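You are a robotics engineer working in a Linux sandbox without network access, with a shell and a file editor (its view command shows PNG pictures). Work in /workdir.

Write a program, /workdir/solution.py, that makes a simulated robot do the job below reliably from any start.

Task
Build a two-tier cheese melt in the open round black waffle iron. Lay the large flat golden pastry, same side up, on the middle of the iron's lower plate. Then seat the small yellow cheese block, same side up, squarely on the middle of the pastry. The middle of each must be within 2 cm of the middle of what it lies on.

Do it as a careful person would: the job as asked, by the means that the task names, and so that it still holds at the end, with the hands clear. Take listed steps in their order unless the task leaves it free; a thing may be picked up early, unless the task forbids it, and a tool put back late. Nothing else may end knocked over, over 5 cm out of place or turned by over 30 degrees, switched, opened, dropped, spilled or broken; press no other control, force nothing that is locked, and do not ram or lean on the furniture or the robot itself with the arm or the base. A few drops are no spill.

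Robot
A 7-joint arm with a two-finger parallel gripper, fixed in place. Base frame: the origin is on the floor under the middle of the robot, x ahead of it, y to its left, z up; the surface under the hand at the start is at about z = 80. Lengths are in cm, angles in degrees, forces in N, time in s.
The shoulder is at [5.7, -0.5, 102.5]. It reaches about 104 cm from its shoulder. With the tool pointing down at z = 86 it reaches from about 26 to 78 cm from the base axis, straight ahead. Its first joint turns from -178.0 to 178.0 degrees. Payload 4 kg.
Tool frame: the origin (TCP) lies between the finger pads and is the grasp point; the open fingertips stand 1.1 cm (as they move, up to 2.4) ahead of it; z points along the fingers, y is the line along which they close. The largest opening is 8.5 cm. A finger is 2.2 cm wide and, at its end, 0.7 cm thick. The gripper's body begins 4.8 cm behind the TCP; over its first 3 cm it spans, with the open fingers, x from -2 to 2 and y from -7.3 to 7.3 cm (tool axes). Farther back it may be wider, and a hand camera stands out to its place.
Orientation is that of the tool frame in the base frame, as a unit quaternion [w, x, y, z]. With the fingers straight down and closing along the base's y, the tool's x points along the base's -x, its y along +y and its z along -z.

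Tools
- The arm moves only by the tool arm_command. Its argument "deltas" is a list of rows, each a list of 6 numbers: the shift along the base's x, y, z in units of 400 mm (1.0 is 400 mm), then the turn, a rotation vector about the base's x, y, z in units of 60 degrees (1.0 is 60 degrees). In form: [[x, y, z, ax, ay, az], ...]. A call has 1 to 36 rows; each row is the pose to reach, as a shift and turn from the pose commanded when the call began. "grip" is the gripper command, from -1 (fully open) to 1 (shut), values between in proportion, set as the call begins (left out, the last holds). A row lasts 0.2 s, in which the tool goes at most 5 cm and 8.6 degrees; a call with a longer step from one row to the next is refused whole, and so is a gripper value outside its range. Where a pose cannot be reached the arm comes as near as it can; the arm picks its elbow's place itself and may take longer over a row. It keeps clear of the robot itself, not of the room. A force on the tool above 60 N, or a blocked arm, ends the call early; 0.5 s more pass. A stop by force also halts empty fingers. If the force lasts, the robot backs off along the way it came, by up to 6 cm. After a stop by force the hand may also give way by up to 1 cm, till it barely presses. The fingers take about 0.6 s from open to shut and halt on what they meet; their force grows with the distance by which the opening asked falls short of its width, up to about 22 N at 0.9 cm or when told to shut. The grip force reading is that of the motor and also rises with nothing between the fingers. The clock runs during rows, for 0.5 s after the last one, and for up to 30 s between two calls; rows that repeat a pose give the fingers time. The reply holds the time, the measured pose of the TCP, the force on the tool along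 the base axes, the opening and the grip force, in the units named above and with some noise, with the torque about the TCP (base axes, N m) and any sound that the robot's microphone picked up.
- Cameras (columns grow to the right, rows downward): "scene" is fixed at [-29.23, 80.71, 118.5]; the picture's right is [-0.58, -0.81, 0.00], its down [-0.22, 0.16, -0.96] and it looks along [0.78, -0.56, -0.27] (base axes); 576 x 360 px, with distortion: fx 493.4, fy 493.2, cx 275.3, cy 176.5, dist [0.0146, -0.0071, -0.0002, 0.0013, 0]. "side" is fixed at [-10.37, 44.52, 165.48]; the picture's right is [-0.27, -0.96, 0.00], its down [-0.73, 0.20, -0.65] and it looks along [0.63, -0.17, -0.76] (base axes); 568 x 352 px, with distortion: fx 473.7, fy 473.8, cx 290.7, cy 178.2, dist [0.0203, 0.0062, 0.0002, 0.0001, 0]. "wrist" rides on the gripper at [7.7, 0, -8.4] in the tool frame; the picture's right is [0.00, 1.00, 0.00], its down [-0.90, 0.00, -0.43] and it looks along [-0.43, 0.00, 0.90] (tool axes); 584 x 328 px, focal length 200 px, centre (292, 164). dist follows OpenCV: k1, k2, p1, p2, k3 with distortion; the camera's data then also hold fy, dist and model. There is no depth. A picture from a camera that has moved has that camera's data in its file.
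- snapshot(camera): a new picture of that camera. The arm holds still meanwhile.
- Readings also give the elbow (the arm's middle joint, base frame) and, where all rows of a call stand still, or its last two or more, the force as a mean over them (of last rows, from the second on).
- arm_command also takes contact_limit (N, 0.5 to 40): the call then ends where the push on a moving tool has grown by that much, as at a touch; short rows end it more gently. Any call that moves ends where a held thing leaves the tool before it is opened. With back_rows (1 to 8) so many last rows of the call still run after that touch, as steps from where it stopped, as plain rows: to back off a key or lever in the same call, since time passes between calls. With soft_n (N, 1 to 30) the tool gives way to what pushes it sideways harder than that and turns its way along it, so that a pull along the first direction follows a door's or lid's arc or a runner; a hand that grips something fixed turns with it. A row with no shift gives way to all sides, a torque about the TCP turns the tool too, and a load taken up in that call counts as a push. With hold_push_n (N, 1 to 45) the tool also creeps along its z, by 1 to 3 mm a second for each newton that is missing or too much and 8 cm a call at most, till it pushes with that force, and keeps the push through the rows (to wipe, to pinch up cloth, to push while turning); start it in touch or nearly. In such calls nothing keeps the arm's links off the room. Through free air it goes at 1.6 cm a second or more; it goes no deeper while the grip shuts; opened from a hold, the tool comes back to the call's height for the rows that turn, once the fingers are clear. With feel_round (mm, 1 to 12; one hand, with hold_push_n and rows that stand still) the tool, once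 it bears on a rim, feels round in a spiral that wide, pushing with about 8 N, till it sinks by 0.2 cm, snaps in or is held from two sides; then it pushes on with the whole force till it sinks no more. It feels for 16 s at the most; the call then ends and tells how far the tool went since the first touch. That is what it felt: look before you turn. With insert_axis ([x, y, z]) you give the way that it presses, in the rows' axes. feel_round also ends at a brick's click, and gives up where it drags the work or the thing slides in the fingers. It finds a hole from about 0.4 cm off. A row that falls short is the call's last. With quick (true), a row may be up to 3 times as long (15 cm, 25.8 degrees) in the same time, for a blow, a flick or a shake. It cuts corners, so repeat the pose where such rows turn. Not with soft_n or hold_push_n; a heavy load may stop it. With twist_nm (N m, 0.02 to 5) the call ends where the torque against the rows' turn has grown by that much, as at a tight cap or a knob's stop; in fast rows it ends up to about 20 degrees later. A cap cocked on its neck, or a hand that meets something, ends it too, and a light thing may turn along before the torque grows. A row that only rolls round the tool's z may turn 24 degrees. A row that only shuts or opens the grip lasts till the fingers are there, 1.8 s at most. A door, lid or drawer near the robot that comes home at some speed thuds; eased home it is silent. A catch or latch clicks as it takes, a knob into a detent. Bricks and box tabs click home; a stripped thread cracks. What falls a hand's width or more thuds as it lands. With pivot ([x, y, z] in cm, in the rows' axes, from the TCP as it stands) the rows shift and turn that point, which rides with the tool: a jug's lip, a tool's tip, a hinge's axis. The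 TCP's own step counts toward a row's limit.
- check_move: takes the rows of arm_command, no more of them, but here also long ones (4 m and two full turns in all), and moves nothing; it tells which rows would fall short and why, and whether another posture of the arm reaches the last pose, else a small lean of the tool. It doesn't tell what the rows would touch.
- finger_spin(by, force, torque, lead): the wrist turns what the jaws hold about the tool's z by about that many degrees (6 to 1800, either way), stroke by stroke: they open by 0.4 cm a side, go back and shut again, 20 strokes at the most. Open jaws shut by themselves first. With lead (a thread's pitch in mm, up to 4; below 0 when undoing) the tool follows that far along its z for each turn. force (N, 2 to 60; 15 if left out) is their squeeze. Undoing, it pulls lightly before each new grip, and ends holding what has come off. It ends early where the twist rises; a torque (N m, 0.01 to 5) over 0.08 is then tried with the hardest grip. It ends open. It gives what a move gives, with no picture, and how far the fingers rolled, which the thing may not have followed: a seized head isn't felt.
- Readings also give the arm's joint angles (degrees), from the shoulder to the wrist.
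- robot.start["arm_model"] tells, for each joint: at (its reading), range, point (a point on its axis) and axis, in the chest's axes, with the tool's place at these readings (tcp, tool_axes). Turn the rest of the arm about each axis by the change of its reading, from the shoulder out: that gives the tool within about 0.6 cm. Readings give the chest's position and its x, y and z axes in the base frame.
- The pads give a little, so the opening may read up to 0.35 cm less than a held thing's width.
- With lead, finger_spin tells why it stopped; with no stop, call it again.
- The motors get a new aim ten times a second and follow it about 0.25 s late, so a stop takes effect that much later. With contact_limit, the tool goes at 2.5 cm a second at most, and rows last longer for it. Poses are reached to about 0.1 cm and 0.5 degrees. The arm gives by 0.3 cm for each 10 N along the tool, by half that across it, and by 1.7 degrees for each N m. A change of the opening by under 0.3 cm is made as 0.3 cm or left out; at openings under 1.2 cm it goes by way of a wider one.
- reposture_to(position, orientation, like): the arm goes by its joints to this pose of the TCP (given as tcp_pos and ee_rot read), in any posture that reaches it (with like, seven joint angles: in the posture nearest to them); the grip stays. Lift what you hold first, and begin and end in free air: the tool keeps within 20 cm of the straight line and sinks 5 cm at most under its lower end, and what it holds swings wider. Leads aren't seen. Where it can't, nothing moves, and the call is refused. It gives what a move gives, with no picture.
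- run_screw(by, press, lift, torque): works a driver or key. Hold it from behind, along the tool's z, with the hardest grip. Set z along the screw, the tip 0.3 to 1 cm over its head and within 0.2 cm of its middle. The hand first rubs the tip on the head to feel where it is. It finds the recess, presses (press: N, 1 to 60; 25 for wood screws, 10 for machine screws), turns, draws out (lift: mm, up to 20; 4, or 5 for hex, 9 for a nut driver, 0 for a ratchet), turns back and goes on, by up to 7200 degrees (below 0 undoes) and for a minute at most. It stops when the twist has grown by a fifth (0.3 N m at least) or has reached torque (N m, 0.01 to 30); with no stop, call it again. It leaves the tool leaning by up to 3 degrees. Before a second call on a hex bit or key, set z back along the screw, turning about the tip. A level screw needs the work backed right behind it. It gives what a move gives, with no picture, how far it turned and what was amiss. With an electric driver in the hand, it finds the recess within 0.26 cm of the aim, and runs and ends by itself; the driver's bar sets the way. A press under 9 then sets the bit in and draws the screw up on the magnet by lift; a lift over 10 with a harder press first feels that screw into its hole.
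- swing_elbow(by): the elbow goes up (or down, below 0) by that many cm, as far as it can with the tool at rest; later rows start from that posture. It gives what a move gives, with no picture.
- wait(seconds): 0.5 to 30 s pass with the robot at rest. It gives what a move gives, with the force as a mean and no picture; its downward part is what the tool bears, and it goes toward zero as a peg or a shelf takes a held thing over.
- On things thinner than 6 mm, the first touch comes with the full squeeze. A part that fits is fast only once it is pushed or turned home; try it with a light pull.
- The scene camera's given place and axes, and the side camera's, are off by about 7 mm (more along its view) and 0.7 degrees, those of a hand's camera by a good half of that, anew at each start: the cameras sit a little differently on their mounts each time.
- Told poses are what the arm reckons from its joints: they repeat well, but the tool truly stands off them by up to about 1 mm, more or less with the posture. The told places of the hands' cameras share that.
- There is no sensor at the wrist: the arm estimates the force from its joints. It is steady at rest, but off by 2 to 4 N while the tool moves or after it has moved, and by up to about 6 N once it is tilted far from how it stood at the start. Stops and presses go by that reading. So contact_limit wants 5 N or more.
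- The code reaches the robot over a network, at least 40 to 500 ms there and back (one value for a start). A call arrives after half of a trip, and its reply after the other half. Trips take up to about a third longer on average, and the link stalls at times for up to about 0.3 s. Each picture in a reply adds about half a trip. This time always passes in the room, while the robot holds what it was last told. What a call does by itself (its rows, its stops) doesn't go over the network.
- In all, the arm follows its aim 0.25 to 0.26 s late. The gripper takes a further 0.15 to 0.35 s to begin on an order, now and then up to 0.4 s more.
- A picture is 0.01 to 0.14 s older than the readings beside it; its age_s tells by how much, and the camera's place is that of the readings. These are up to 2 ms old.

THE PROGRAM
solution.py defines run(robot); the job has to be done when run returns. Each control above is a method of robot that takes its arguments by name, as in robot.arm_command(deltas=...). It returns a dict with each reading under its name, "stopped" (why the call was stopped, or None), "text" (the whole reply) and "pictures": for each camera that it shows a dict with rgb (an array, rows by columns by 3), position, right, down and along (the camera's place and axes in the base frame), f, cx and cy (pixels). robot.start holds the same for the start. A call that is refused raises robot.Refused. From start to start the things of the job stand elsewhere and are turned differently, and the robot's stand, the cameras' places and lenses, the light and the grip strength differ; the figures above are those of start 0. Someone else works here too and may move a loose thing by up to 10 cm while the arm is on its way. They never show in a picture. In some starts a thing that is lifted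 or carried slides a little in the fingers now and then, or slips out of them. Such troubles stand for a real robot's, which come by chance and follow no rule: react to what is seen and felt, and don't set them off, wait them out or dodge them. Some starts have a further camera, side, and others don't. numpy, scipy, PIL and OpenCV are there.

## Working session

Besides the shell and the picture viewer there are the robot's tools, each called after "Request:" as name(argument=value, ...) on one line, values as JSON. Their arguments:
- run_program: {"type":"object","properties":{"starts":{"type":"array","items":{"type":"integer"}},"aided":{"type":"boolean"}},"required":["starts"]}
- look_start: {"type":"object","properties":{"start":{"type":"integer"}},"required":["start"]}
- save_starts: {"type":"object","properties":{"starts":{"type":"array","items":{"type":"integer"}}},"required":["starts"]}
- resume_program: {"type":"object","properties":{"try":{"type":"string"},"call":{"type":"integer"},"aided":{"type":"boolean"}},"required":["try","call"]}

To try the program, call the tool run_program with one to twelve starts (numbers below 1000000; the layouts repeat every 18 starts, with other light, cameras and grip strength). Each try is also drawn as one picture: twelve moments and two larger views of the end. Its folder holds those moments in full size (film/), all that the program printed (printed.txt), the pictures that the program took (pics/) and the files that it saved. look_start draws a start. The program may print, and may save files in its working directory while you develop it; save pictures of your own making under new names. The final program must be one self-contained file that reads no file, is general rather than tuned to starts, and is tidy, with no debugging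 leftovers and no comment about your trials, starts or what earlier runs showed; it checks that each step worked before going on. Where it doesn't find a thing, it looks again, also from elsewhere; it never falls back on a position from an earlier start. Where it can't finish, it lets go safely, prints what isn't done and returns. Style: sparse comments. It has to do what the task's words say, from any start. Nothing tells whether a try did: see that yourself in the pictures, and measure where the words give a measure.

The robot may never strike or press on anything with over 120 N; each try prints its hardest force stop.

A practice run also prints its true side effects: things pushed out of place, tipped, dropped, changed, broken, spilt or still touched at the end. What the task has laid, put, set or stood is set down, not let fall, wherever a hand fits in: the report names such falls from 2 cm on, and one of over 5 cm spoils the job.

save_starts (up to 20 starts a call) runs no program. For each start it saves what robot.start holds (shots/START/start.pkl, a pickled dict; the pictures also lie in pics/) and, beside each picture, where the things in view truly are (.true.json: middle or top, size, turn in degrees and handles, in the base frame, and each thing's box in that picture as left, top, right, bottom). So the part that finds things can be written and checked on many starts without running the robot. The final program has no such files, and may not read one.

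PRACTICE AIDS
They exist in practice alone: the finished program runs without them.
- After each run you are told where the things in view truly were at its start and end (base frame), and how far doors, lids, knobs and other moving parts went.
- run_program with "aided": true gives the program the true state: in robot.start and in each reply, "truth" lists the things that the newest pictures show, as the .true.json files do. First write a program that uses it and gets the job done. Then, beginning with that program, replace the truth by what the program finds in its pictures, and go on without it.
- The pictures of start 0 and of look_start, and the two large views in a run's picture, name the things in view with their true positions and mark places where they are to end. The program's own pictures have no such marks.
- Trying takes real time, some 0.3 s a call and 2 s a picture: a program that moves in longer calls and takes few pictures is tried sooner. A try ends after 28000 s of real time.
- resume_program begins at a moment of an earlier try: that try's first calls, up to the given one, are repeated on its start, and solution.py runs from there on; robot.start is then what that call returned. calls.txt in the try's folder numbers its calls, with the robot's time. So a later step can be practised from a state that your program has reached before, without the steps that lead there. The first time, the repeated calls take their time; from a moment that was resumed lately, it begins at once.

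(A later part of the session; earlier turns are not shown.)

```bash
cd /workdir && sed -n 1,460p solution.py
```

```text
"""Build the cheese melt: pastry onto the waffle iron's lower plate, cheese block onto the pastry.

Lengths are in cm, angles in degrees, forces in N.
"""
from dataclasses import dataclass, replace

import cv2
import numpy as np
from scipy.ndimage import map_coordinates
from scipy.optimize import least_squares
from scipy.spatial.transform import Rotation

COUNTER_Z = 80.0
UP = np.array([0.0, 0.0, 1.0])


def unit(angle):
    a = np.radians(angle)
    return np.stack([np.cos(a), np.sin(a), np.zeros_like(a)], -1)


def wrap(angle, period=360):
    return (angle + period / 2) % period - period / 2


def apart(a, b):
    """Horizontal distance."""
    return np.linalg.norm((a - b)[..., :2], axis=-1)


def shares(count):
    """Even steps up to 1, at least count of them."""
    return np.linspace(0, 1, int(np.ceil(count)) + 1)[1:]


def grid(*axes):
    return np.stack(np.meshgrid(*axes, indexing="ij"), -1).reshape(-1, len(axes))


# ---------------------------------------------------------------- hand camera

def tip_length(opening):
    """How far the fingertips stand ahead of the TCP."""
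    return np.interp(opening, [0.0, 3.0, 4.5, 6.0, 7.0, 8.5], [2.4, 2.3, 2.15, 1.85, 1.6, 1.1])


def hand_parts(opening):
    """Convex pieces of the gripper, in the tool frame."""
    half, tip = opening / 2, tip_length(opening)
    parts = [grid((-3.7, 3.7), (-4.3, 4.3), (-9.0, -8.2)), grid((-2.0, 2.0), (-4.3, 4.3), (-8.2, -6.5))]
    for side in (-1, 1):
        pad = grid((-1.2, 1.2), side * np.array([half, half + 0.8]), (tip, tip - 3.8))
        joint = grid((-1.5, 1.5), side * np.array([half, half + 1.7]), (tip - 3.8, tip - 5.0))
        link = grid((-2.0, 2.0), side * np.array([half * 0.6, half + 3.1]), (tip - 6.0, -8.5))
        parts += [np.vstack([pad, joint]), np.vstack([joint, link])]
    return parts


class View:
    """A hand-camera picture; shift corrects the camera's told place, in the tool frame."""

    def __init__(self, picture, tcp, tool, opening, shift):
        self.tcp, self.tool = tcp, tool
        self.origin = np.asarray(picture["position"]) + tool @ shift
        self.axes = np.array([picture[k] for k in ("right", "down", "along")])
        self.f = picture["f"]
        self.middle = np.array([picture["cx"], picture["cy"]]) - 0.5
        rgb = cv2.GaussianBlur(picture["rgb"].astype(np.float32), (0, 0), 0.7)
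        self.grey = np.log(rgb.mean(2) + 8)
        tones = np.log(rgb + 35)
        tones -= np.median(tones - tones[..., 1:2], axis=(0, 1))
        red, green, blue = np.moveaxis(tones, 2, 0)
        glare = np.clip((rgb[..., 1] - 235) / 15, 0, 1)
        self.yellow = np.where(rgb[..., 0] > 246, green, np.minimum(red, green)) - blue + 0.06 * glare
        self.yellow_or_glare = np.maximum(self.yellow, 0.3 * glare)
        self.orange = np.abs(red - green)
        hand = np.zeros(self.grey.shape, np.uint8)
        for part in hand_parts(opening):
            cv2.fillConvexPoly(hand, cv2.convexHull(self.project(tcp + part @ tool.T).astype(np.int32)), 1)
        self.free = 1.0 - cv2.dilate(hand, np.ones((3, 3), np.uint8))

    def hide(self, points):
        """Ignore what lies behind the convex body with these corners."""
        cv2.fillConvexPoly(self.free, cv2.convexHull(self.project(points).astype(np.int32)), 0)
        self.free = cv2.erode(self.free, np.ones((3, 3), np.uint8))

    def project(self, points):
        local = (points - self.origin) @ self.axes.T
        return local[..., :2] / np.maximum(local[..., 2:], 0.5) * self.f + self.middle

    def scale(self, point):
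        """Pixels per cm at this point."""
        return self.f / np.linalg.norm(point - self.origin)

    def ground(self, pixels, z):
        """Where the rays through these pixels meet the level z."""
        flat = (pixels - self.middle) / self.f
        rays = np.concatenate([flat, np.ones_like(flat[..., :1])], -1) @ self.axes
        return self.origin + rays * (z - self.origin[2]) / np.minimum(rays[..., 2:], -1e-3)

    @staticmethod
    def read(image, pixels):
        return map_coordinates(image, [pixels[..., 1], pixels[..., 0]], order=1, mode="nearest")

    def shows(self, pixels):
        return map_coordinates(self.free, [pixels[..., 1], pixels[..., 0]], order=0) > 0.5


def mount_shift(views):
    """The camera's offset on its mount, from the light strips on the open finger pads."""
    x, (y0, y1), (z0, z1), gap = 1.1, (4.36, 4.91), (-2.68, 0.8), 0.09
    pairs = []
    for side in (-1, 1):
        for z in np.linspace(z0 + 0.25, z1 - 0.25, 12):
            pairs += [[(x, side * (y + k * gap), z) for k in (way, -way)] for y, way in ((y0, 1), (y1, -1))]
        for y in np.linspace(y0 + 0.15, y1 - 0.15, 4):
            pairs += [[(x, side * y, z + k * 1.5 * gap) for k in (way, -way)] for z, way in ((z0, 1), (z1, -1))]
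    pairs = np.array(pairs)
    best = np.zeros(3)
    for step, count in ((0.1, 15), (0.04, 3), (0.015, 3)):
        shifts = best + grid(*[np.arange(-count, count + 1) * step] * 3)
        score = 0
        for view in views:
            grey = view.read(view.grey, view.project(view.tcp + (pairs - shifts[:, None, None]) @ view.tool.T))
            score += np.tanh((grey[..., 0] - grey[..., 1]) / 0.35).mean(1) / len(views)
        best = shifts[score.argmax()]
    return best, score.max()


# ---------------------------------------------------------------- waffle iron

PLATE_Z = COUNTER_Z + 4.1
RIM_CIRCLES = ((9.35, 4.9), (8.7, 5.6), (8.1, 5.0))  # radius, height over the counter
RIM_TOP = COUNTER_Z + 5.8
LID_BACK, LID_HEIGHT, LID_RADIUS, LID_LEAN = 8.3, 15.0, 9.3, 6.0


@dataclass
class Iron:
    """Middle of the lower plate's top, and the direction from there to the lid."""
    centre: np.ndarray
    heading: float

    def at(self, ahead, left, z):
        place = self.centre + ahead * unit(self.heading) + left * unit(self.heading + 90)
        return np.array([place[0], place[1], z])

    def ahead(self, point):
        return (point - self.centre) @ unit(self.heading)

    def left(self, point):
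        return (point - self.centre) @ unit(self.heading + 90)


def masked_mean(values, shown, least):
    return (values * shown).sum(-1) / np.maximum(shown.sum(-1), least * shown.shape[-1])


def lid_score(view, places, band):
    """How well a dark upright disc before a light wall fits each (x, y, heading)."""
    back, left = unit(places[:, 2]), unit(places[:, 2] + 90)
    rise = UP * np.cos(np.radians(LID_LEAN)) - back * np.sin(np.radians(LID_LEAN))
    centre = np.c_[places[:, :2], np.full(len(places), COUNTER_Z + LID_HEIGHT)] + LID_BACK * back
    turn = unit(np.arange(5, 360, 10.0))
    spokes = turn[:, :1] * left[:, None] + turn[:, 1:2] * rise[:, None]
    core, inner, outer = (view.project(centre[:, None] + r * spokes)
                          for r in (LID_RADIUS / 2, LID_RADIUS - band, LID_RADIUS + band))
    inside = np.maximum(view.read(view.grey, inner), view.read(view.grey, core))
    contrast = np.tanh((view.read(view.grey, outer) - inside) / 0.8)
    return masked_mean(contrast, view.shows(outer) & view.shows(inner), 0.55)


def rim_score(view, places):
    """How well the plate's rim circles fit each (x, y)."""
    spokes, tangents = unit(np.arange(0, 360, 5.0)), unit(np.arange(90, 450, 5.0))
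    score = 0
    for radius, height in RIM_CIRCLES:
        ring = np.c_[places[:, :2], np.full(len(places), COUNTER_Z + height)][:, None] + radius * spokes
        pixels = view.project(ring)
        along = view.project(ring + 0.1 * tangents) - pixels
        along /= np.linalg.norm(along, axis=-1, keepdims=True) + 1e-9
        across, lengthwise = (np.abs(view.read(view.grey, pixels + d) - view.read(view.grey, pixels - d))
                              for d in (along[..., ::-1] * (1, -1), along))
        score += masked_mean(np.tanh(across / 0.15) - np.tanh(lengthwise / 0.15), view.shows(pixels), 0.5)
    return score / len(RIM_CIRCLES)


def spot_iron(view):
    """The iron's rough place, from its open lid, or None."""
    places = grid(np.arange(-15, 55, 1.5), np.arange(-45, 45, 1.5), np.arange(-45, 46, 15.0))
    places[:, :2] += view.origin[:2]
    scores = lid_score(view, places, 1.5)
    places = places[scores.argmax()] + grid(np.arange(-3, 3.1, 0.5), np.arange(-4, 4.1, 0.5), np.arange(-20, 21, 4.0))
    scores = lid_score(view, places, 0.6)
    x, y, heading = places[scores.argmax()]
    return Iron(np.array([x, y, PLATE_Z]), heading) if scores.max() > 0.55 else None


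def refine_iron(view, iron, reach=3.0, turn=True):
    """The iron's exact place, from its rim, or None."""
    place = iron.centre[:2]
    for span, step in ((reach, 0.2), (0.2, 0.04)):
        places = place + grid(*[np.arange(-span, span + step / 2, step)] * 2)
        scores = rim_score(view, places)
        place = places[scores.argmax()]
    if scores.max() < 0.25:
        return None
    heading = iron.heading
    if turn:
        places = grid(place[:1], place[1:], heading + np.arange(-25, 25.1, 0.5))
        heading = places[lid_score(view, places, 0.3).argmax(), 2]
    return Iron(np.array([*place, PLATE_Z]), heading)


# ---------------------------------------------------------------- pail

PAIL_FOOT, PAIL_RADIUS, PAIL_TOP = 8.3, 9.4, COUNTER_Z + 15.0


def pail_score(view, places, band):
    """How well a white wall, from a foot on the counter up to a shaded mouth, fits each (x, y)."""
    towards = np.degrees(np.arctan2(*(view.origin[:2] - places).T[::-1]))
    spokes = unit(towards[:, None] + np.arange(-80, 81, 8.0))
    score = 0
    for radius, z, outward in ((PAIL_FOOT, COUNTER_Z, band), (PAIL_RADIUS - 0.6, PAIL_TOP, -band)):
        centre = np.c_[places, np.full(len(places), z)][:, None]
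        wall, beyond = (view.project(centre + r * spokes) for r in (radius - outward, radius + outward))
        contrast = np.tanh((view.read(view.grey, wall) - view.read(view.grey, beyond)) / 0.3)
        score += masked_mean(contrast, view.shows(wall) & view.shows(beyond), 0.6) / 2
    return score


def spot_pail(view, iron):
    """The middle of a pail that stands near the iron, or None."""
    places = iron.centre[:2] + grid(np.arange(-25, 15, 1.0), np.arange(-45, 45, 1.0))
    places = places[apart(places, iron.centre[:2]) > 16]
    places = places[pail_score(view, places, 1.0).argmax()] + grid(*[np.arange(-1.5, 1.6, 0.2)] * 2)
    scores = pail_score(view, places, 0.5)
    return np.array([*places[scores.argmax()], COUNTER_Z]) if scores.max() > 0.62 else None


def behind_pail(view, pail, point):
    if pail is None:
        return False
    sight = np.linspace(view.origin, point, 30)
    return ((apart(sight, pail) < PAIL_RADIUS + 0.3) & (sight[:, 2] < PAIL_TOP)).any()


# ---------------------------------------------------------------- food

def slab(size, corner, edge):
    """Vertices of a block with rounded corners and bevelled edges."""
    half = np.array(size) / 2
    arc = unit(np.linspace(0, 90, 4))[:, :2]
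    layers = [np.c_[half[:2] - corner + (corner - inset) * arc, np.full(4, z)]
              for inset, z in ((edge, half[2]), (0, half[2] - edge))]
    return (np.vstack(layers)[:, None] * grid(*[(-1, 1)] * 3)).reshape(-1, 3)


@dataclass(frozen=True, eq=False)
class Food:
    name: str
    size: tuple
    shape: np.ndarray
    roughness: float   # how far its outline departs from the shape
    not_orange: float  # how much orange counts against it at an edge
    symmetry: float    # turn between the ways to grip it
    opening: float     # jaws round it
    closing: tuple     # openings that lead to the grip
    tip_gap: float     # fingertips over its underside
    give: float        # how far the hand may sink on once the held food touches down


PASTRY = Food("pastry", (10.6, 6.8, 2.2), slab((10.6, 6.8, 2.2), 1.6, 0.6), roughness=0.22, not_orange=0,
              symmetry=180, opening=8.5, closing=(6.5, 6.12), tip_gap=0.15, give=5.0)
CHEESE = Food("cheese block", (5.0, 4.5, 3.5), slab((5.0, 4.5, 3.5), 0.25, 0.2), roughness=0.15, not_orange=2,
              symmetry=90, opening=7.0, closing=(5.3, 3.6), tip_gap=0.35, give=0.3)
TIERS = (PASTRY, CHEESE)

# How far a fit may stray from its guess: x, y, z, then turns about the food's own axes.
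FLAT = np.array([5.0, 5.0, 0.01, 0.1, 0.1, 45.0])
ASKEW = np.array([5.0, 5.0, 3.0, 20.0, 20.0, 45.0])
IN_HAND = np.array([0.5, 0.5, 0.5, 5.0, 10.0, 3.0])
GOOD_FIT, FAIR_FIT = 0.75, 0.6


@dataclass
class Pose:
    centre: np.ndarray
    turn: np.ndarray
    fit: float = 0.0

    @classmethod
    def flat(cls, centre, yaw):
        return cls(np.array(centre, float), Rotation.from_euler("z", yaw, degrees=True).as_matrix())

    @property
    def yaw(self):
        return np.degrees(np.arctan2(self.turn[1, 0], self.turn[0, 0]))

    @property
    def tilt(self):
        return np.degrees(np.arccos(min(1.0, self.turn[2, 2])))

    def place(self, points):
        return self.centre + points @ self.turn.T

    def local(self, points):
        return (points - self.centre) @ self.turn

    def within(self, frame):
        return Pose(frame.local(self.centre), frame.turn.T @ self.turn)

    def carried_by(self, frame):
        return Pose(frame.place(self.centre), frame.turn @ self.turn)


def outline(view, food, pose, count=72):
    """Points spread along the food's silhouette: in its own frame, as pixels, and their outward normals."""
    pixels = view.project(pose.place(food.shape))
    first = cv2.convexHull(pixels.astype(np.float32), returnPoints=False)[:, 0]
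    second = np.roll(first, -1)
    sides = pixels[second] - pixels[first]
    lengths = np.linalg.norm(sides, axis=1) + 1e-9
    ends = np.cumsum(lengths)
    marks = (np.arange(count) + 0.5) / count * ends[-1]
    k = np.searchsorted(ends, marks)
    share = ((ends[k] - marks) / lengths[k])[:, None]
    points = share * food.shape[first[k]] + (1 - share) * food.shape[second[k]]
    return points, view.project(pose.place(points)), sides[k, ::-1] / lengths[k, None] * (1, -1)


def rings(view, food, pose):
    """Visible pixels within the silhouette: round its core, near its border and at its very edge."""
    pixels = outline(view, food, pose)[1]
    middle = pixels.mean(0)
    return [ring[view.shows(ring)] for ring in (middle + k * (pixels - middle) for k in (0.45, 0.82, 0.93))]


def tint(view, food, pose):
    """The image in which the food stands out. Glare counts as yellow only where it bleaches the food."""
    inside = np.vstack(rings(view, food, pose)[:2])
    bleached = view.read(view.yellow_or_glare, inside) - view.read(view.yellow, inside) > 0.12
    return view.yellow_or_glare if bleached.sum() > 0.25 * len(inside) else view.yellow


def has_colour(view, food, pose):
    """Whether the food's colour fills the silhouette."""
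    core, border, edge = rings(view, food, pose)
    if len(border) < 12:
        return False
    image = tint(view, food, pose)
    if (view.read(image, np.vstack([core, border])) < 0.4 * np.median(view.read(image, border))).mean() > 0.2:
        return False
    yellow = np.percentile(view.read(view.yellow, np.vstack([border, edge])), 50 if image is view.yellow else 85)
    return 0.15 < yellow < 0.65 and np.median(view.read(view.orange, border)) < 0.65 * yellow


def edges_near(view, image, food, pose, reach):
    """The steepest fall in the image within reach of each visible silhouette point."""
    points, pixels, normals = outline(view, food, pose)
    span = 1.5 + reach * view.scale(pose.centre)
    offsets = np.arange(-span, span, 0.25)
    probes = pixels[:, None] + offsets[:, None] * normals[:, None]
    across = 1.5 * normals[:, None]
    fall = view.read(image, probes - across) - view.read(image, probes + across)
    best = (fall * view.shows(probes) * (1 - 0.5 * (offsets / span) ** 2)).argmax(1)
    rows = np.arange(len(pixels))
    shown = view.shows(pixels) & view.shows(pixels + 3 * normals)
    found = shown & (fall[rows, best] > 0.03) & (best > 0) & (best < len(offsets) - 1)
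    return points[found], probes[rows, best][found], normals[found], shown.mean()


def fit_food(view, food, guess, slack=FLAT, reaches=(1.5, 1.5, 1.0, 0.5, 0.25), least=0.55):
    """Fit the food's silhouette. The result's fit, 0 to 1, is the share of it that lies on edges."""
    def posed(v):
        step = v[:6] * slack
        return Pose(guess.centre + step[:3], guess.turn @ Rotation.from_rotvec(step[3:], degrees=True).as_matrix())

    def misses(v):
        bloom = 0.5 + 0.5 * v[6]
        return (normals * (view.project(posed(v).place(points)) - pixels)).sum(1) + bloom

    image = tint(view, food, guess) - food.not_orange * view.orange
    v = np.zeros(7)
    for reach in reaches:
        points, pixels, normals, shown = edges_near(view, image, food, posed(v), reach)
        miss = misses(v)
        slopes = np.array([misses(v + nudge) - miss for nudge in 1e-3 * np.eye(7)]).T / 1e-3
        step = np.zeros(7)
        for _ in range(6):
            weights = 0.25 / (1 + ((miss + slopes @ step) / (1 + 3 * reach)) ** 2)
            step = -np.linalg.solve(slopes.T * weights @ slopes + np.eye(7), slopes.T * weights @ miss + v)
        v = v + step
    pose = posed(v)
    allowed = 0.8 + food.roughness * view.scale(pose.centre)
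    if has_colour(view, food, pose):
        pose.fit = np.exp(-0.5 * (misses(v) / allowed) ** 2).sum() / 72 / max(shown, least)
    return pose


def yellow_patches(view):
    """Outlines of the yellow regions, whole and split into their paler and deeper parts, and of glaring ones."""
    def cleaned(mask):
        return cv2.morphologyEx((mask & (view.free > 0)).astype(np.uint8), cv2.MORPH_OPEN, np.ones((5, 5), np.uint8))

    masks = [view.yellow_or_glare > 0.2]
    count, labels = cv2.connectedComponents(cleaned((view.yellow > 0.12) & (view.yellow < 0.7)))
    for label in range(1, count):
        region = labels == label
        pale, deep = np.percentile(view.yellow[region], (35, 92))
        deeper = view.yellow > (pale + deep) / 2
        masks[-1:-1] = [region, region & (view.yellow > 0.6 * deep), region & deeper, region & ~deeper]
    for mask in masks:
        for contour in cv2.findContours(cleaned(mask), cv2.RETR_EXTERNAL, cv2.CHAIN_APPROX_SIMPLE)[0]:
            yield contour[:, 0].astype(float)


def spot_food(view, food, supports, guess=None):
    """Fits of the food to the picture, best first; supports lists (height, covers(point)) from the top down."""
    def is_steep(point):
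        return apart(point, view.origin) < 1.45 * (view.origin[2] - point[2])

    guesses = [] if guess is None else [guess]
    for pixels in yellow_patches(view):
        for level, covers in supports:
            z = level + food.size[2] / 2
            middle, (a, b), angle = cv2.minAreaRect(view.ground(pixels, z)[:, :2].astype(np.float32))
            centre = np.array([*middle, z])
            if covers(centre):
                is_new = all(np.linalg.norm(centre - g.centre) > 0.7 for g in guesses)
                if is_new and is_steep(centre) and 0.45 < a * b / (food.size[0] * food.size[1]) < 4:
                    guesses.append(Pose.flat(centre, angle if a > b else angle + 90))
                break
    turns = (0, 90, 45, 135) if food.symmetry == 90 else (0, 30, -30)
    starts = [Pose.flat(g.centre, g.yaw + turn) for g in guesses for turn in turns]
    poses = [fit_food(view, food, start) for start in starts]
    if max((p.fit for p in poses), default=0) < GOOD_FIT:
        for start in starts:
            pose = fit_food(view, food, start, ASKEW)
            rise = pose.centre[2] - start.centre[2]
            if 0.3 < rise < 4.5 and pose.fit > GOOD_FIT:
                pose.fit -= 0.08
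                poses.append(pose)
    return sorted((p for p in poses if p.fit > FAIR_FIT and is_steep(p.centre)), key=lambda p: -p.fit)


def spot_held(view, food, gripped):
    """The pose of a held food, which may have sunk or swung between the pads since it was gripped."""
    poses = []
    for swing, sink in ((0, 0.0), (0, 1.0), (20, 0.6), (-20, 0.6), (45, 1.2), (-45, 1.2)):
        turn = Rotation.from_rotvec(swing * view.tool[:, 1], degrees=True).as_matrix()
        guess = Pose(gripped.centre - sink * UP, turn @ gripped.turn)
        poses.append(fit_food(view, food, guess, IN_HAND, (1.0, 1.0, 0.6, 0.3), least=0.35))
    return max(poses, key=lambda pose: pose.fit - pose.tilt / 250)


# ---------------------------------------------------------------- arm

SHOULDER, WRIST_LENGTH, REACH = np.array([6.0, 0.0, 102.5]), 31.0, (25.0, 72.7)
```

```bash
cd /workdir && sed -n 458,1083p solution.py
```

```text
# ---------------------------------------------------------------- arm

SHOULDER, WRIST_LENGTH, REACH = np.array([6.0, 0.0, 102.5]), 31.0, (25.0, 72.7)
MAX_OPENING, PAD_HALF_WIDTH = 8.5, 1.1
FREE_AIR = np.array([33.0, 32.0, 116.0])
USUAL_POSTURE = np.array([50.0, 15.0, 0.0, 68.0, 0.0, 97.0, 130.0])


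def azimuth(point):
    return np.degrees(np.arctan2(point[1] - SHOULDER[1], point[0] - SHOULDER[0]))


@dataclass
class Stance:
    """A tool pose with level jaws. At yaw 0 the camera is on the robot's side; lean tips it over the fingers."""
    tcp: np.ndarray
    yaw: float
    lean: float = 0.0

    @property
    def tool(self):
        return Rotation.from_euler("yz", [180 + self.lean, self.yaw], degrees=True).as_matrix()

    def to(self, tcp):
        return Stance(np.array(tcp, float), self.yaw, self.lean)

    def at_height(self, z):
        return self.to([*self.tcp[:2], z])

    def is_like(self, other):
        return apart(self.tcp, other.tcp) < 2.5 and abs(self.yaw - other.yaw) < 20 and self.lean == other.lean

    @property
    def wrist(self):
        return self.tcp - WRIST_LENGTH * self.tool[:, 2]

    @property
    def stretch(self):
        return np.linalg.norm(self.wrist - SHOULDER)

    def raised(self, height):
        """Straight above this stance, but drawn in or pushed out as far as the arm's reach demands."""
        above = self.to(self.tcp + height * UP)
        excess = above.stretch - np.clip(above.stretch, *REACH)
        return above.to(above.tcp - 1.05 * excess * unit(azimuth(above.wrist)))


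class Arm:
    def __init__(self, robot):
        self.robot = robot
        self.yaw = 0.0
        self.shift = np.zeros(3)
        self.note(robot.start)
        self.first_frame = self.frame

    def note(self, reply):
        self.reply = reply
        self.tcp = np.array(reply["tcp_pos"], float)
        self.tool = Rotation.from_quat(np.roll(reply["ee_rot"], -1)).as_matrix()
        self.yaw += wrap(np.degrees(np.arctan2(-self.tool[0, 1], self.tool[1, 1])) - self.yaw)
        self.opening, self.grip_force = reply["opening"], reply["grasp_force"]

    @property
    def stance(self):
        along = self.tool[:, 2]
        return Stance(self.tcp, self.yaw, np.degrees(np.arctan2(-along @ unit(self.yaw), -along[2])))

    @property
    def frame(self):
        return Pose(self.tcp, self.tool)

    @property
    def is_twisted(self):
        """Whether shoulder or wrist has flipped over, the hand is wound a turn too far, or a joint is at its stop."""
        joints = np.array(self.reply["joint angles"])
        wound = abs(joints[6] - (180 + self.yaw - azimuth(self.tcp))) > 220
        return joints[1] < -10 or joints[5] < 0 or wound or np.abs(joints).max() > 173

    @property
    def was_struck(self):
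        return "force" in (self.reply["stopped"] or "")

    def frame_at(self, joints):
        """The tool's pose at these joint angles."""
        start, frame = self.robot.start, self.first_frame
        model = start["arm_model"]
        for k in reversed(range(len(joints))):
            pivot = np.add(start["chest position"], model["point"][k])
            turn = Rotation.from_rotvec((joints[k] - model["at"][k]) * np.array(model["axis"][k]), degrees=True)
            frame = Pose(pivot + turn.apply(frame.centre - pivot), turn.as_matrix() @ frame.turn)
        return frame

    def posture_near(self, joints, point):
        """These joint angles, with shoulder and elbow changed to bring the TCP near the point without leaning back."""
        def misses(arm):
            return np.r_[self.frame_at(np.r_[arm, joints[4:]]).centre - point, 0.25 * (arm - joints[:4])]

        low, high = (-170, 2, -170, 20), (170, 110, 170, 130)
        return np.r_[least_squares(misses, np.clip(joints[:4], low, high), bounds=(low, high)).x, joints[4:]]

    def untwist(self):
        """Swing by the joints into the usual posture, in short legs that lead the hand straight to FREE_AIR."""
        for legs in (4, 3, 2, 1):
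            now = np.array(self.reply["joint angles"])
            joints = self.posture_near(now + (USUAL_POSTURE - now) / legs, self.tcp + (FREE_AIR - self.tcp) / legs)
            frame = self.frame_at(joints)
            orientation = np.roll(Rotation.from_matrix(frame.turn).as_quat(), 1)
            try:
                self.note(self.robot.reposture_to(position=frame.centre.tolist(), orientation=orientation.tolist(),
                                                  like=joints.tolist()))
            except self.robot.Refused as reason:
                print(f"Going on in an awkward posture: {reason}.")
                return
        self.yaw = wrap(self.yaw)

    def path_through(self, stances, step):
        """Tool poses in small steps, which first bring the jaws level."""
        start = self.stance
        skew = Rotation.from_matrix(start.tool @ self.tool.T).as_rotvec(degrees=True)
        path = [Pose(self.tcp, Rotation.from_rotvec(k * skew, degrees=True).as_matrix() @ self.tool)
                for k in shares(np.linalg.norm(skew) / 6 - 0.2)]
        for goal in stances:
            shift, turn, tip = goal.tcp - start.tcp, goal.yaw - start.yaw, goal.lean - start.lean
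            for k in shares(max(np.linalg.norm(shift) / step, np.hypot(turn, tip) / 7, 1)):
                stance = Stance(start.tcp + k * shift, start.yaw + k * turn, start.lean + k * tip)
                path.append(Pose(stance.tcp, stance.tool))
            start = goal
        return path

    def move(self, *stances, step=4.0, **options):
        """Go through the stances in straight lines; tell whether the last was reached."""
        path = self.path_through(stances, step)
        for first in range(0, len(path), 24):
            part = path[first:first + 24]
            shifts = np.array([pose.centre - self.tcp for pose in part])
            turns = Rotation.from_matrix([pose.turn @ self.tool.T for pose in part]).as_rotvec(degrees=True)
            self.note(self.robot.arm_command(deltas=np.c_[shifts / 40, turns / 60].tolist(), **options))
            error = Rotation.from_matrix(part[-1].turn @ self.tool.T).magnitude()
            if self.reply["stopped"] or np.linalg.norm(part[-1].centre - self.tcp) > 0.6 or np.degrees(error) > 3:
                return False
        return True

    def grip(self, opening):
        self.note(self.robot.arm_command(deltas=[[0.0] * 6] * 3, grip=1 - 2 * opening / MAX_OPENING))

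    def steady_grip(self):
        """The grip force, once the fingers have come to rest."""
        readings = [(self.opening, self.grip_force)]
        for _ in range(8):
            self.note(self.robot.wait(seconds=0.5))
            readings.append((self.opening, self.grip_force))
            if len(readings) > 2 and (np.ptp(readings[-3:], axis=0) < (0.1, 1.5)).all():
                break
        return np.median(readings[-3:], axis=0)[1]

    def view_of(self, reply):
        return View(reply["pictures"]["wrist"], self.tcp, self.tool, self.opening, self.shift)

    def look(self):
        return self.view_of(self.robot.snapshot(camera="wrist"))


# ---------------------------------------------------------------- choosing a grasp

HAND_BULK = np.vstack([grid((6.0, 9.7), (-2.0, 2.0), (-7.0, -10.5)),
                       grid((-5.7,), (-2.0, 2.0), (-8.4, -12.0)),
                       grid((-4.5, 0.0, 4.5), (-3.0, 3.0), (-11.0, -16.0, -21.0, -26.0))])


def grasp_stance(food, pose, yaw, lean):
    """Puts the lowest point of the pads beside the food's middle, so that it stays balanced if it slides."""
    stance = Stance(pose.centre - (food.size[2] / 2 - food.tip_gap) * UP, yaw, lean)
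    lowest = np.array([-PAD_HALF_WIDTH if lean else 0.0, 0.0, tip_length(max(food.closing[-1], 4.5))])
    return stance.to(stance.tcp - stance.tool @ lowest + (0.2 if lean else 0.0) * unit(yaw))


def clutter(view, food, pose, grasp):
    """Share of sharp edges, other than the food's own, where the fingers come down."""
    sides = food.opening / 2 + np.arange(-0.3, 2.3, 0.2)
    zone = grid(np.arange(-1.6, 1.7, 0.4), np.r_[-sides, sides], (0.0,))
    pixels = view.project(grasp.tcp + zone @ grasp.tool.T)
    own = outline(view, food, pose)[1].astype(np.float32)
    other = np.array([cv2.pointPolygonTest(own, tuple(p), True) < -4 for p in pixels]) & view.shows(pixels)
    slope = np.hypot(*np.gradient(cv2.GaussianBlur(view.grey, (0, 0), 0.8)))
    return (other & (view.read(slope, pixels) > 0.06)).mean()


def crowding(food, stance, iron, pail):
    """A cost for coming near the iron's lid and rim, the pail, or other things beside the iron."""
    points = stance.tcp + np.vstack([*hand_parts(food.opening), HAND_BULK]) @ stance.tool.T
    ahead, aside, z = iron.ahead(points), np.abs(iron.left(points)), points[:, 2]
    lid_face = LID_BACK - (z - COUNTER_Z - LID_HEIGHT) * np.tan(np.radians(LID_LEAN))
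    into_lid = (ahead - lid_face + 1.0)[(aside < LID_RADIUS) & (z < COUNTER_Z + 28)]
    on_rim = (np.abs(apart(points, iron.centre) - 8.7) < 1.0) & (z < RIM_TOP)
    beside = (ahead + 15)[(aside > 9.0) & (aside < 32) & (z < COUNTER_Z + (17 if pail is None else 10))]
    cost = 4 * into_lid.max(initial=0) + 3 * on_rim.any() + 0.3 * beside.max(initial=0)
    if pail is not None:
        wall = np.interp(z, (COUNTER_Z, PAIL_TOP - 4), (PAIL_FOOT, PAIL_RADIUS))
        cost += 4 * (wall + 0.7 - apart(points, pail))[z < PAIL_TOP + 2].max(initial=0)
    return cost


def grasps(food, pose):
    """The reachable ways to grip the food, each with a cost that favours an upright, unstrained wrist."""
    bearing = azimuth(pose.centre)
    for turn in np.arange(0, 360, food.symmetry):
        yaw = bearing - 180 + wrap(pose.yaw + turn - bearing + 180)
        strain = max(0, yaw - bearing + 8, bearing - 270 - yaw)
        for lean in (0, 30, 38, 46, 54):
            grasp = grasp_stance(food, pose, yaw, lean)
            if all(REACH[0] < s.stretch < REACH[1] for s in (grasp, grasp.to(grasp.tcp + 2.5 * UP))):
                yield lean / 15 + strain / 3 + 0.5 * (turn % 180 != 0), grasp


# ---------------------------------------------------------------- the job

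LANE = -22.0          # the way along the counter, this far in front of the plate's middle
HOVER = 11.0          # over a grasp, for a first look
CARRY_LIFT = 5.3      # clears the loose blocks on the counter
FIRM_GRIP, WEAK_GRIP, NO_GRIP = 1.6, 0.7, 0.4
PASTRY_TOP = 2.1
AIMED_MISS, ALLOWED_MISS = 1.1, 1.7
SURVEY_Z = 116.0
SURVEY_POINTS = ((33, 35), (42, 20), (28, 50), (44, 38), (22, 30), (42, -2), (36, -24))


class Unfinished(Exception):
    pass


class Slipped(Unfinished):
    pass


@dataclass
class Hold:
    """A food in the fingers; the poses are in the tool frame."""
    food: Food
    squeezed: Food
    taken_at: Stance
    gripped: Pose
    hanging: Pose
    sag: float = 0.0  # how much lower it reaches than when it was gripped


class Job:
    def __init__(self, robot):
        self.arm = Arm(robot)
        self.view = self.arm.view_of(robot.start)
        self.iron = None
        self.pail = None
        self.hold = None
        self.poses = dict.fromkeys(TIERS)
        self.placed = dict.fromkeys(TIERS, False)

    # Looking

    def look(self):
        self.view = self.arm.look()
        return self.view

    def overviews(self):
        """Views from high over one part of the counter after another."""
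        for x, y in SURVEY_POINTS:
            point = np.array([x, y, SURVEY_Z])
            self.travel(Stance(point, min(0, azimuth(point) - 15)))
            yield self.look()

    def survey(self):
        yield self.view
        yield from self.overviews()

    def calibrate(self):
        views = [self.view]
        if self.arm.opening < MAX_OPENING - 0.15:
            self.arm.grip(MAX_OPENING)
            views = []
        for view in self.overviews():
            views.append(view)
            shift, score = mount_shift(views)
            if score > 0.6:
                self.arm.shift = shift
                view.origin = view.origin + view.tool @ shift
                return
        raise Unfinished("the hand camera does not show the fingers")

    def find_iron(self):
        for view in self.survey():
            rough = spot_iron(view)
            if rough is None:
                continue
            over = Stance(rough.at(-11, 0, SURVEY_Z - 9), rough.heading)
            if self.arm.tcp[2] > SURVEY_Z - 5:
                self.arm.move(over.to(rough.at(-16, 0, SURVEY_Z - 3)))
            self.travel(over)
            exact = refine_iron(self.look(), spot_iron(self.view) or rough)
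            if exact is not None:
                pail = spot_pail(self.view, exact)
                self.iron, self.pail = exact, self.pail if pail is None else pail
                return
        raise Unfinished("the waffle iron was not found")

    def supports(self, food):
        levels = [(PLATE_Z, lambda p: apart(p, self.iron.centre) < 7.0),
                  (COUNTER_Z, lambda p: apart(p, SHOULDER) < 100 and p[0] > 12)]
        pastry = self.poses[PASTRY]
        if food is CHEESE and pastry is not None:
            top = pastry.centre[2] - PASTRY.size[2] / 2 + PASTRY_TOP
            levels.insert(0, (top, lambda p: (np.abs(pastry.local(p)[:2]) < np.array(PASTRY.size[:2]) / 2).all()))
        return levels

    def spot(self, food, view, missed=()):
        """The food's pose in this view, or None."""
        for pose in spot_food(view, food, self.supports(food), self.poses[food]):
            letdowns = sum(apart(pose.centre, place) < 3 for place in missed)
            if letdowns < 2 and not behind_pail(view, self.pail, pose.centre):
                self.poses[food] = pose
                return pose
        return None

    def find(self, food, missed=()):
        """Search the counter; places where the food was twice sought in vain come last."""
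        for places in (missed, ()):
            if any(self.spot(food, view, places) for view in self.survey()):
                return
        raise Unfinished(f"the {food.name} was not found")

    def inspect(self, last):
        """Look into the iron, again from farther off if in doubt, and judge the tiers up to the last one laid."""
        for ahead, height in ((-2, 16), (-6, 19)):
            self.travel(Stance(self.iron.at(ahead, 0, PLATE_Z + height), self.iron.heading))
            iron = refine_iron(self.look(), self.iron, turn=False)
            if iron is None:
                self.find_iron()
            else:
                self.iron = iron
            self.placed = dict.fromkeys(TIERS, False)
            self.placed[PASTRY] = self.is_seated(PASTRY, AIMED_MISS if last is PASTRY else ALLOWED_MISS)
            if self.placed[PASTRY] and last is CHEESE:
                self.placed[CHEESE] = self.is_seated(CHEESE, AIMED_MISS)
            if self.placed[last]:
                return

    def is_seated(self, food, miss):
        pose = self.spot(food, self.view)
        if pose is None:
            return False
        middle, heading = self.goal(food)
        square = food is PASTRY or abs(wrap(pose.yaw - heading, 90)) < 12
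        return square and apart(pose.centre, middle) < miss and abs(pose.centre[2] - food.size[2] / 2 - middle[2]) < 1.0

    # Moving

    def route(self, now, goal, z):
        """Stances at height z that lead to goal without passing near the back of the counter."""
        iron = self.iron
        aside = abs(iron.left(now.tcp) - iron.left(goal.tcp))
        if apart(now.tcp, goal.tcp) < 11 and abs(now.yaw - goal.yaw) < 40 and aside < 5:
            return []
        return [s.to(iron.at(LANE, iron.left(s.tcp), z)) for s in (now, goal) if iron.ahead(s.tcp) > LANE]

    def way_to(self, goal):
        now, way = self.arm.stance, []
        if self.iron is not None:
            over_iron = apart(now.tcp, self.iron.centre) < 14
            floor = PLATE_Z + 13 if over_iron else COUNTER_Z + 11
            way = [now.raised(floor - now.tcp[2])] if now.tcp[2] < floor - 1 else []
            leaving = Stance(now.tcp, now.yaw) if over_iron else now
            way += self.route(leaving, goal, float(np.clip(goal.tcp[2], COUNTER_Z + 14, COUNTER_Z + 20)))
        return *way, goal

    def travel(self, goal):
        """Take the empty hand to goal; a twisted arm is first straightened out in free air."""
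        arm = self.arm
        if not arm.is_twisted and (arm.move(*self.way_to(goal)) or not arm.is_twisted):
            return
        if self.iron is not None:
            arm.move(*self.way_to(arm.stance.to(FREE_AIR)))
        if arm.tcp[2] < FREE_AIR[2] - 8:
            arm.move(arm.stance.at_height(FREE_AIR[2]))
        if arm.tcp[2] > FREE_AIR[2] - 8:
            arm.untwist()
        arm.move(*self.way_to(goal))

    def withdraw(self):
        now = self.arm.stance
        self.arm.move(now.raised(np.clip(SURVEY_Z - 16 - now.tcp[2], 0, HOVER)), step=2.0)

    # Picking up

    def choose_grasp(self, food, blocked):
        """The grasp with the most room that has not been blocked before."""
        pose, now = self.poses[food], self.arm.stance
        options = []
        for cost, grasp in grasps(food, pose):
            cost += max(crowding(food, grasp.raised(h), self.iron, self.pail) for h in np.linspace(0, HOVER, 5))
            cost += 25 * clutter(self.view, food, pose, grasp) + abs(grasp.yaw - now.yaw) / 150
            options.append((cost + 5 * sum(grasp.is_like(other) for other in blocked), grasp))
        if not options:
            raise Unfinished(f"the {food.name} is out of reach")
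        return min(options, key=lambda option: option[0])[1]

    def aim(self, food, blocked):
        """Hover over the food till the best grasp settles; None if the food is not seen there."""
        grasp = None
        for _ in range(3):
            choice = self.choose_grasp(food, blocked)
            if grasp and choice.is_like(grasp):
                break
            grasp = choice
            self.travel(grasp.raised(HOVER))
            if not self.spot(food, self.look()):
                return None
        return grasp if apart(grasp.tcp, self.poses[food].centre) < 3.5 else None

    def descend(self, food, grasp, blocked):
        """Bring the open fingers round the food, looking on the way; False if it moved or the way is blocked."""
        arm = self.arm
        arm.grip(food.opening)
        for height, drift in ((5.0, 1.5), (0.0, 0.8)):
            pose = self.poses[food]
            grasp = grasp_stance(food, pose, grasp.yaw + wrap(pose.yaw - grasp.yaw, food.symmetry), grasp.lean)
            goal = grasp.raised(height)
            arm.move(grasp.raised(max(height, 3.5)), goal, step=0.5, contact_limit=6)
            if arm.tcp[2] > goal.tcp[2] + 0.25:
                arm.move(goal, step=0.2, contact_limit=6)
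            seen = self.spot(food, self.look())
            if not (apart(seen.centre, pose.centre) < drift if seen else has_colour(self.view, food, pose)):
                return False
            if np.linalg.norm(arm.tcp - goal.tcp) > 0.8:
                blocked.append(grasp)
                return False
        return True

    def close_on(self, food):
        """Tell whether the food is held. A weak grip is taken anew, as a tighter one would crush the pastry."""
        arm = self.arm
        for least in (FIRM_GRIP, FIRM_GRIP, FIRM_GRIP, WEAK_GRIP):
            for opening in food.closing:
                arm.grip(opening)
            if arm.steady_grip() > least:
                break
            arm.grip(food.opening)
        else:
            return False
        length = max(food.size[:2], key=lambda side: abs(side - arm.opening))
        squeezed = replace(food, shape=food.shape * (length / food.size[0], arm.opening / food.size[1], 1))
        gripped = Pose.flat(self.poses[food].centre, arm.yaw).within(arm.frame)
        gripped.centre[1] = 0.0
        self.hold = Hold(food, squeezed, arm.stance, gripped, gripped)
        return True

    def pick_up(self, food):
        missed, blocked = [], []
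        if self.poses[food] is None:
            self.find(food)
        for _ in range(12):
            expected = self.poses[food].centre
            grasp = self.aim(food, blocked)
            if grasp is not None:
                if not self.descend(food, grasp, blocked):
                    continue
                if self.close_on(food):
                    return
                self.withdraw()
                self.look()
            missed.append(expected)
            self.find(food, missed)
        raise Unfinished(f"the {food.name} could not be gripped")

    # Carrying and setting down

    def check_hold(self):
        """See how the held food hangs; raises Slipped if it is gone."""
        arm, hold = self.arm, self.hold
        gripped = hold.gripped.carried_by(arm.frame)
        pose = spot_held(self.look(), hold.squeezed, gripped)
        slid = np.linalg.norm(pose.centre - gripped.centre) if pose.fit > FAIR_FIT else np.inf
        if slid > 1.2 and arm.grip_force < 2 * FIRM_GRIP and arm.steady_grip() < NO_GRIP:
            self.hold = None
            raise Slipped(f"the {hold.food.name} slipped out of the fingers")
        if slid < 3.0:
            hold.hanging = pose.within(arm.frame)
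            lowest_then, lowest_now = (p.place(hold.squeezed.shape)[:, 2].min() for p in (gripped, pose))
            hold.sag = max(0.0, lowest_then - lowest_now)

    def carry(self, *stances, step=3.0):
        """Move with the held food, higher by as much as it sags."""
        for goal in stances:
            for _ in range(5):
                sag = self.hold.sag
                arrived = self.arm.move(goal.raised(max(0.0, sag - 0.4)), step=step)
                struck = self.arm.was_struck
                self.check_hold()
                if struck or arrived and self.hold.sag < sag + 0.8:
                    break
            if not arrived:
                raise Unfinished(f"the way with the {self.hold.food.name} is blocked or out of reach")

    def goal(self, food):
        """The middle and direction of what the food is to lie on."""
        if food is PASTRY:
            return self.iron.centre, self.iron.heading
        pastry, heading = self.poses[PASTRY], self.iron.heading
        return np.array([*pastry.centre[:2], PLATE_Z + PASTRY_TOP]), heading + wrap(pastry.yaw - heading, 90)

    def sees_goal(self):
        """Update the goal from the newest view; False if it is no longer there."""
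        view, hold = self.view, self.hold
        view.hide(hold.hanging.carried_by(self.arm.frame).place(hold.food.shape))
        iron = refine_iron(view, self.iron, turn=False)
        if iron is None:
            return False
        self.iron = iron
        if hold.food is CHEESE:
            pastry = fit_food(view, PASTRY, self.poses[PASTRY], least=0.25)
            if pastry.fit < FAIR_FIT or apart(pastry.centre, iron.centre) > ALLOWED_MISS:
                return False
            if apart(pastry.centre, self.poses[PASTRY].centre) > 0.5:
                self.poses[PASTRY] = pastry
        return True

    def seat(self):
        """The stance that rests the held food on its goal. A leaning hand leans to the right, away from the lid."""
        hold = self.hold
        middle, heading = self.goal(hold.food)
        stance = Stance(middle, heading)
        if hold.taken_at.lean > 10:
            slant = -120 if hold.food is PASTRY else wrap(heading - self.iron.heading + 150, 90) - 150
            stance = Stance(middle, self.iron.heading + slant, round(hold.taken_at.lean))
        z = middle[2] + hold.food.size[2] / 2 - (stance.tool @ hold.gripped.centre)[2] + 0.05
        return stance.to(middle - stance.tool @ hold.hanging.centre).at_height(z)

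    def set_down(self, seat):
        """Ease the held food down till it rests, and let go."""
        arm, food = self.arm, self.hold.food
        z = seat.tcp[2] + max(0.0, self.hold.sag - food.give)
        arm.move(seat.at_height(arm.tcp[2]), step=1.0)
        for rise, step in ((1.3, 0.5), (1.3, 0.25), (0.0, 0.15)):
            if arm.tcp[2] > z + rise + 0.15:
                arm.move(seat.at_height(z + rise), step=step, contact_limit=5)
        if arm.tcp[2] > z + 0.9:
            arm.move(seat.at_height(z), step=0.15, contact_limit=5)
        arm.grip(food.opening)
        self.hold = None

    def put_back(self):
        now, spot = self.arm.stance, self.hold.taken_at
        z = max(now.tcp[2], spot.tcp[2] + 2)
        self.carry(now.at_height(z), *self.route(now, spot, z), spot.at_height(z))
        self.set_down(spot)

    def deliver(self):
        """Carry the held food low over the counter and in over the iron's front, and set it down."""
        food, iron, start, seat = self.hold.food, self.iron, self.arm.stance, self.seat()
        clear_z = seat.tcp[2] + (3.4 if food is PASTRY else 2.3)
        self.carry(start.raised(1.5), step=0.75)
        if apart(start.tcp, iron.centre) < 13 and abs(start.yaw - seat.yaw) < 100:
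            self.carry(start.at_height(max(clear_z, start.tcp[2] + 1.5)))
            stops = (0.0,)
        else:
            z = start.tcp[2] + CARRY_LIFT
            gate = Stance(iron.at(LANE, 0, z), iron.heading - 90 if seat.lean else seat.yaw, seat.lean)
            self.carry(start.raised(CARRY_LIFT), *self.route(start, gate, z), gate)
            self.carry(gate.to(iron.at(LANE + 3, 0, clear_z)))
            stops = (5.0, 0.0)
        for short in stops:
            self.carry(seat.to(seat.tcp - short * unit(iron.heading)).at_height(clear_z), step=2.5)
            goal_seen = self.sees_goal()
            seat = self.seat()
        if goal_seen:
            self.set_down(seat)
            self.poses[food] = Pose.flat(self.goal(food)[0] + food.size[2] / 2 * UP, seat.yaw)
        else:
            self.put_back()

    def transfer(self, food):
        for _ in range(10):
            self.pick_up(food)
            try:
                self.deliver()
                self.withdraw()
                return
            except Slipped as slip:
                print(f"Picking up again: {slip}.")
                self.arm.grip(MAX_OPENING)
                self.withdraw()
                self.look()
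                self.find(food)
        raise Unfinished(f"the {food.name} keeps slipping out of the fingers")

    def build(self):
        self.calibrate()
        overview = self.view
        self.find_iron()
        for food in TIERS:
            self.spot(food, overview)
        for _ in range(8):
            food = CHEESE if self.placed[PASTRY] else PASTRY
            self.transfer(food)
            self.inspect(food)
            if self.placed[CHEESE]:
                return
        raise Unfinished("the tiers would not stay centred")

    def stand_clear(self):
        try:
            if self.hold is not None:
                self.put_back()
        except Unfinished:
            if self.hold is not None:
                self.set_down(self.arm.stance.at_height(self.hold.taken_at.tcp[2]))
        self.arm.grip(MAX_OPENING)
        if self.iron is not None:
            self.travel(Stance(self.iron.at(-12, 0, SURVEY_Z - 10), self.iron.heading))


def run(robot):
    job = Job(robot)
    for step in (job.build, job.stand_clear):
        try:
            step()
        except (Unfinished, robot.Refused) as reason:
            print(f"Stopped: {reason}.")
    for food, done in job.placed.items():
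        print(f"The {food.name} is {'in place' if done else 'NOT in place'}.")
```

```bash
cd /workdir && ls runs/056_start5019/pics | head -130 | tr '\n' ' '; echo; cat runs/056_start5019/pics/$(ls runs/056_start5019/pics | grep json | head -1); echo; ls runs/056_start5019; ls dev; ls shots | head -100 | tr '\n' ' '
```

```text
000_scene.json 000_scene.png 000_side.json 000_side.png 000_wrist.json 000_wrist.png 002_wrist.json 002_wrist.png 006_wrist.json 006_wrist.png 009_wrist.json 009_wrist.png 013_wrist.json 013_wrist.png 015_wrist.json 015_wrist.png 023_wrist.json 023_wrist.png 025_wrist.json 025_wrist.png 028_wrist.json 028_wrist.png 030_wrist.json 030_wrist.png 033_wrist.json 033_wrist.png 035_wrist.json 035_wrist.png 044_wrist.json 044_wrist.png 047_wrist.json 047_wrist.png 049_wrist.json 049_wrist.png 052_wrist.json 052_wrist.png 054_wrist.json 054_wrist.png 057_wrist.json 057_wrist.png 060_wrist.json 060_wrist.png 063_wrist.json 063_wrist.png 066_wrist.json 066_wrist.png 069_wrist.json 069_wrist.png 072_wrist.json 072_wrist.png 099_wrist.json 099_wrist.png 101_wrist.json 101_wrist.png 105_wrist.json 105_wrist.png 107_wrist.json 107_wrist.png 110_wrist.json 110_wrist.png 113_wrist.json 113_wrist.png 116_wrist.json 116_wrist.png 118_wrist.json 118_wrist.png 121_wrist.json 121_wrist.png 124_wrist.json 124_wrist.png 149_wrist.json 149_wrist.png 152_wrist.json 152_wrist.png 154_wrist.json 154_wrist.png 158_wrist.json 158_wrist.png 160_wrist.json 160_wrist.png 162_wrist.json 162_wrist.png 164_wrist.json 164_wrist.png 167_wrist.json 167_wrist.png 170_wrist.json 170_wrist.png 172_wrist.json 172_wrist.png 174_wrist.json 174_wrist.png 178_wrist.json 178_wrist.png 180_wrist.json 180_wrist.png 205_wrist.json 205_wrist.png 207_wrist.json 207_wrist.png 209_wrist.json 209_wrist.png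 213_wrist.json 213_wrist.png 216_wrist.json 216_wrist.png 220_wrist.json 220_wrist.png 222_wrist.json 222_wrist.png 224_wrist.json 224_wrist.png 227_wrist.json 227_wrist.png 230_wrist.json 230_wrist.png 253_wrist.json 253_wrist.png 256_wrist.json 256_wrist.png 
{"position": [-42.54, 53.4, 111.76], "right": [-0.2199, -0.9755, 0.0], "down": [-0.1917, 0.0432, -0.9805], "along": [0.9565, -0.2156, -0.1965], "f": 493.4, "cx": 275.3, "cy": 176.5, "fy": 493.2, "dist": [0.0146, -0.0071, -0.0002, 0.0013, 0], "model": "radial", "age_s": 0.035}
calls.txt
film
film.png
pics
printed.txt
solution.py
a.png
b.png
c.png
cal.py
ch.py
collect1.py
collect2.py
d.png
data.py
e.png
ev_all.py
ev_col.py
ev_food.py
ev_hand.py
ev_held.py
ev_held2.py
ev_heldc.py
ev_hue.py
ev_hue2.py
ev_iron.py
ev_pail.py
ev_plan.py
ev_stack.py
ev_starts.py
ev_twist.py
ev_twist2.py
exp_bright.py
exp_chat.py
exp_chat2.py
exp_grip.py
exp_kin.py
exp_kin2.py
exp_look.py
exp_sing.py
exp_slip.py
exp_twist.py
f.png
geo.py
gripcorr.py
gripstats.py
i.txt
jstats.py
lg.sh
load.py
main.py
main_v1.py
main_v2.py
main_v3.py
main_v4.py
main_v5.py
main_v6.py
main_x.py
mont.py
q.py
rect.py
showlog.py
slides.py
tr.py
vis.py
wrap.py
0 1 10 1000 1001 1002 1003 1004 1005 1006 1007 1008 1009 1010 1011 1012 1013 1014 1015 1016 1017 1018 1019 1020 1021 1022 1023 1024 1025 1026 1027 1028 1029 1030 1031 1032 1033 1034 1035 1036 1037 1038 1039 1040 1041 1042 1043 1044 1045 1046 1047 1048 1049 1050 1051 1052 1053 1054 1055 1056 1057 1058 1059 1060 1061 1062 1063 1064 1065 1066 1067 1068 1069 1070 1071 1072 1073 1074 1075 1076 1077 1078 1079 1080 1081 1082 1083 1084 1085 1086 1087 1088 1089 1090 1091 1092 1093 1094 1095 1096 
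```

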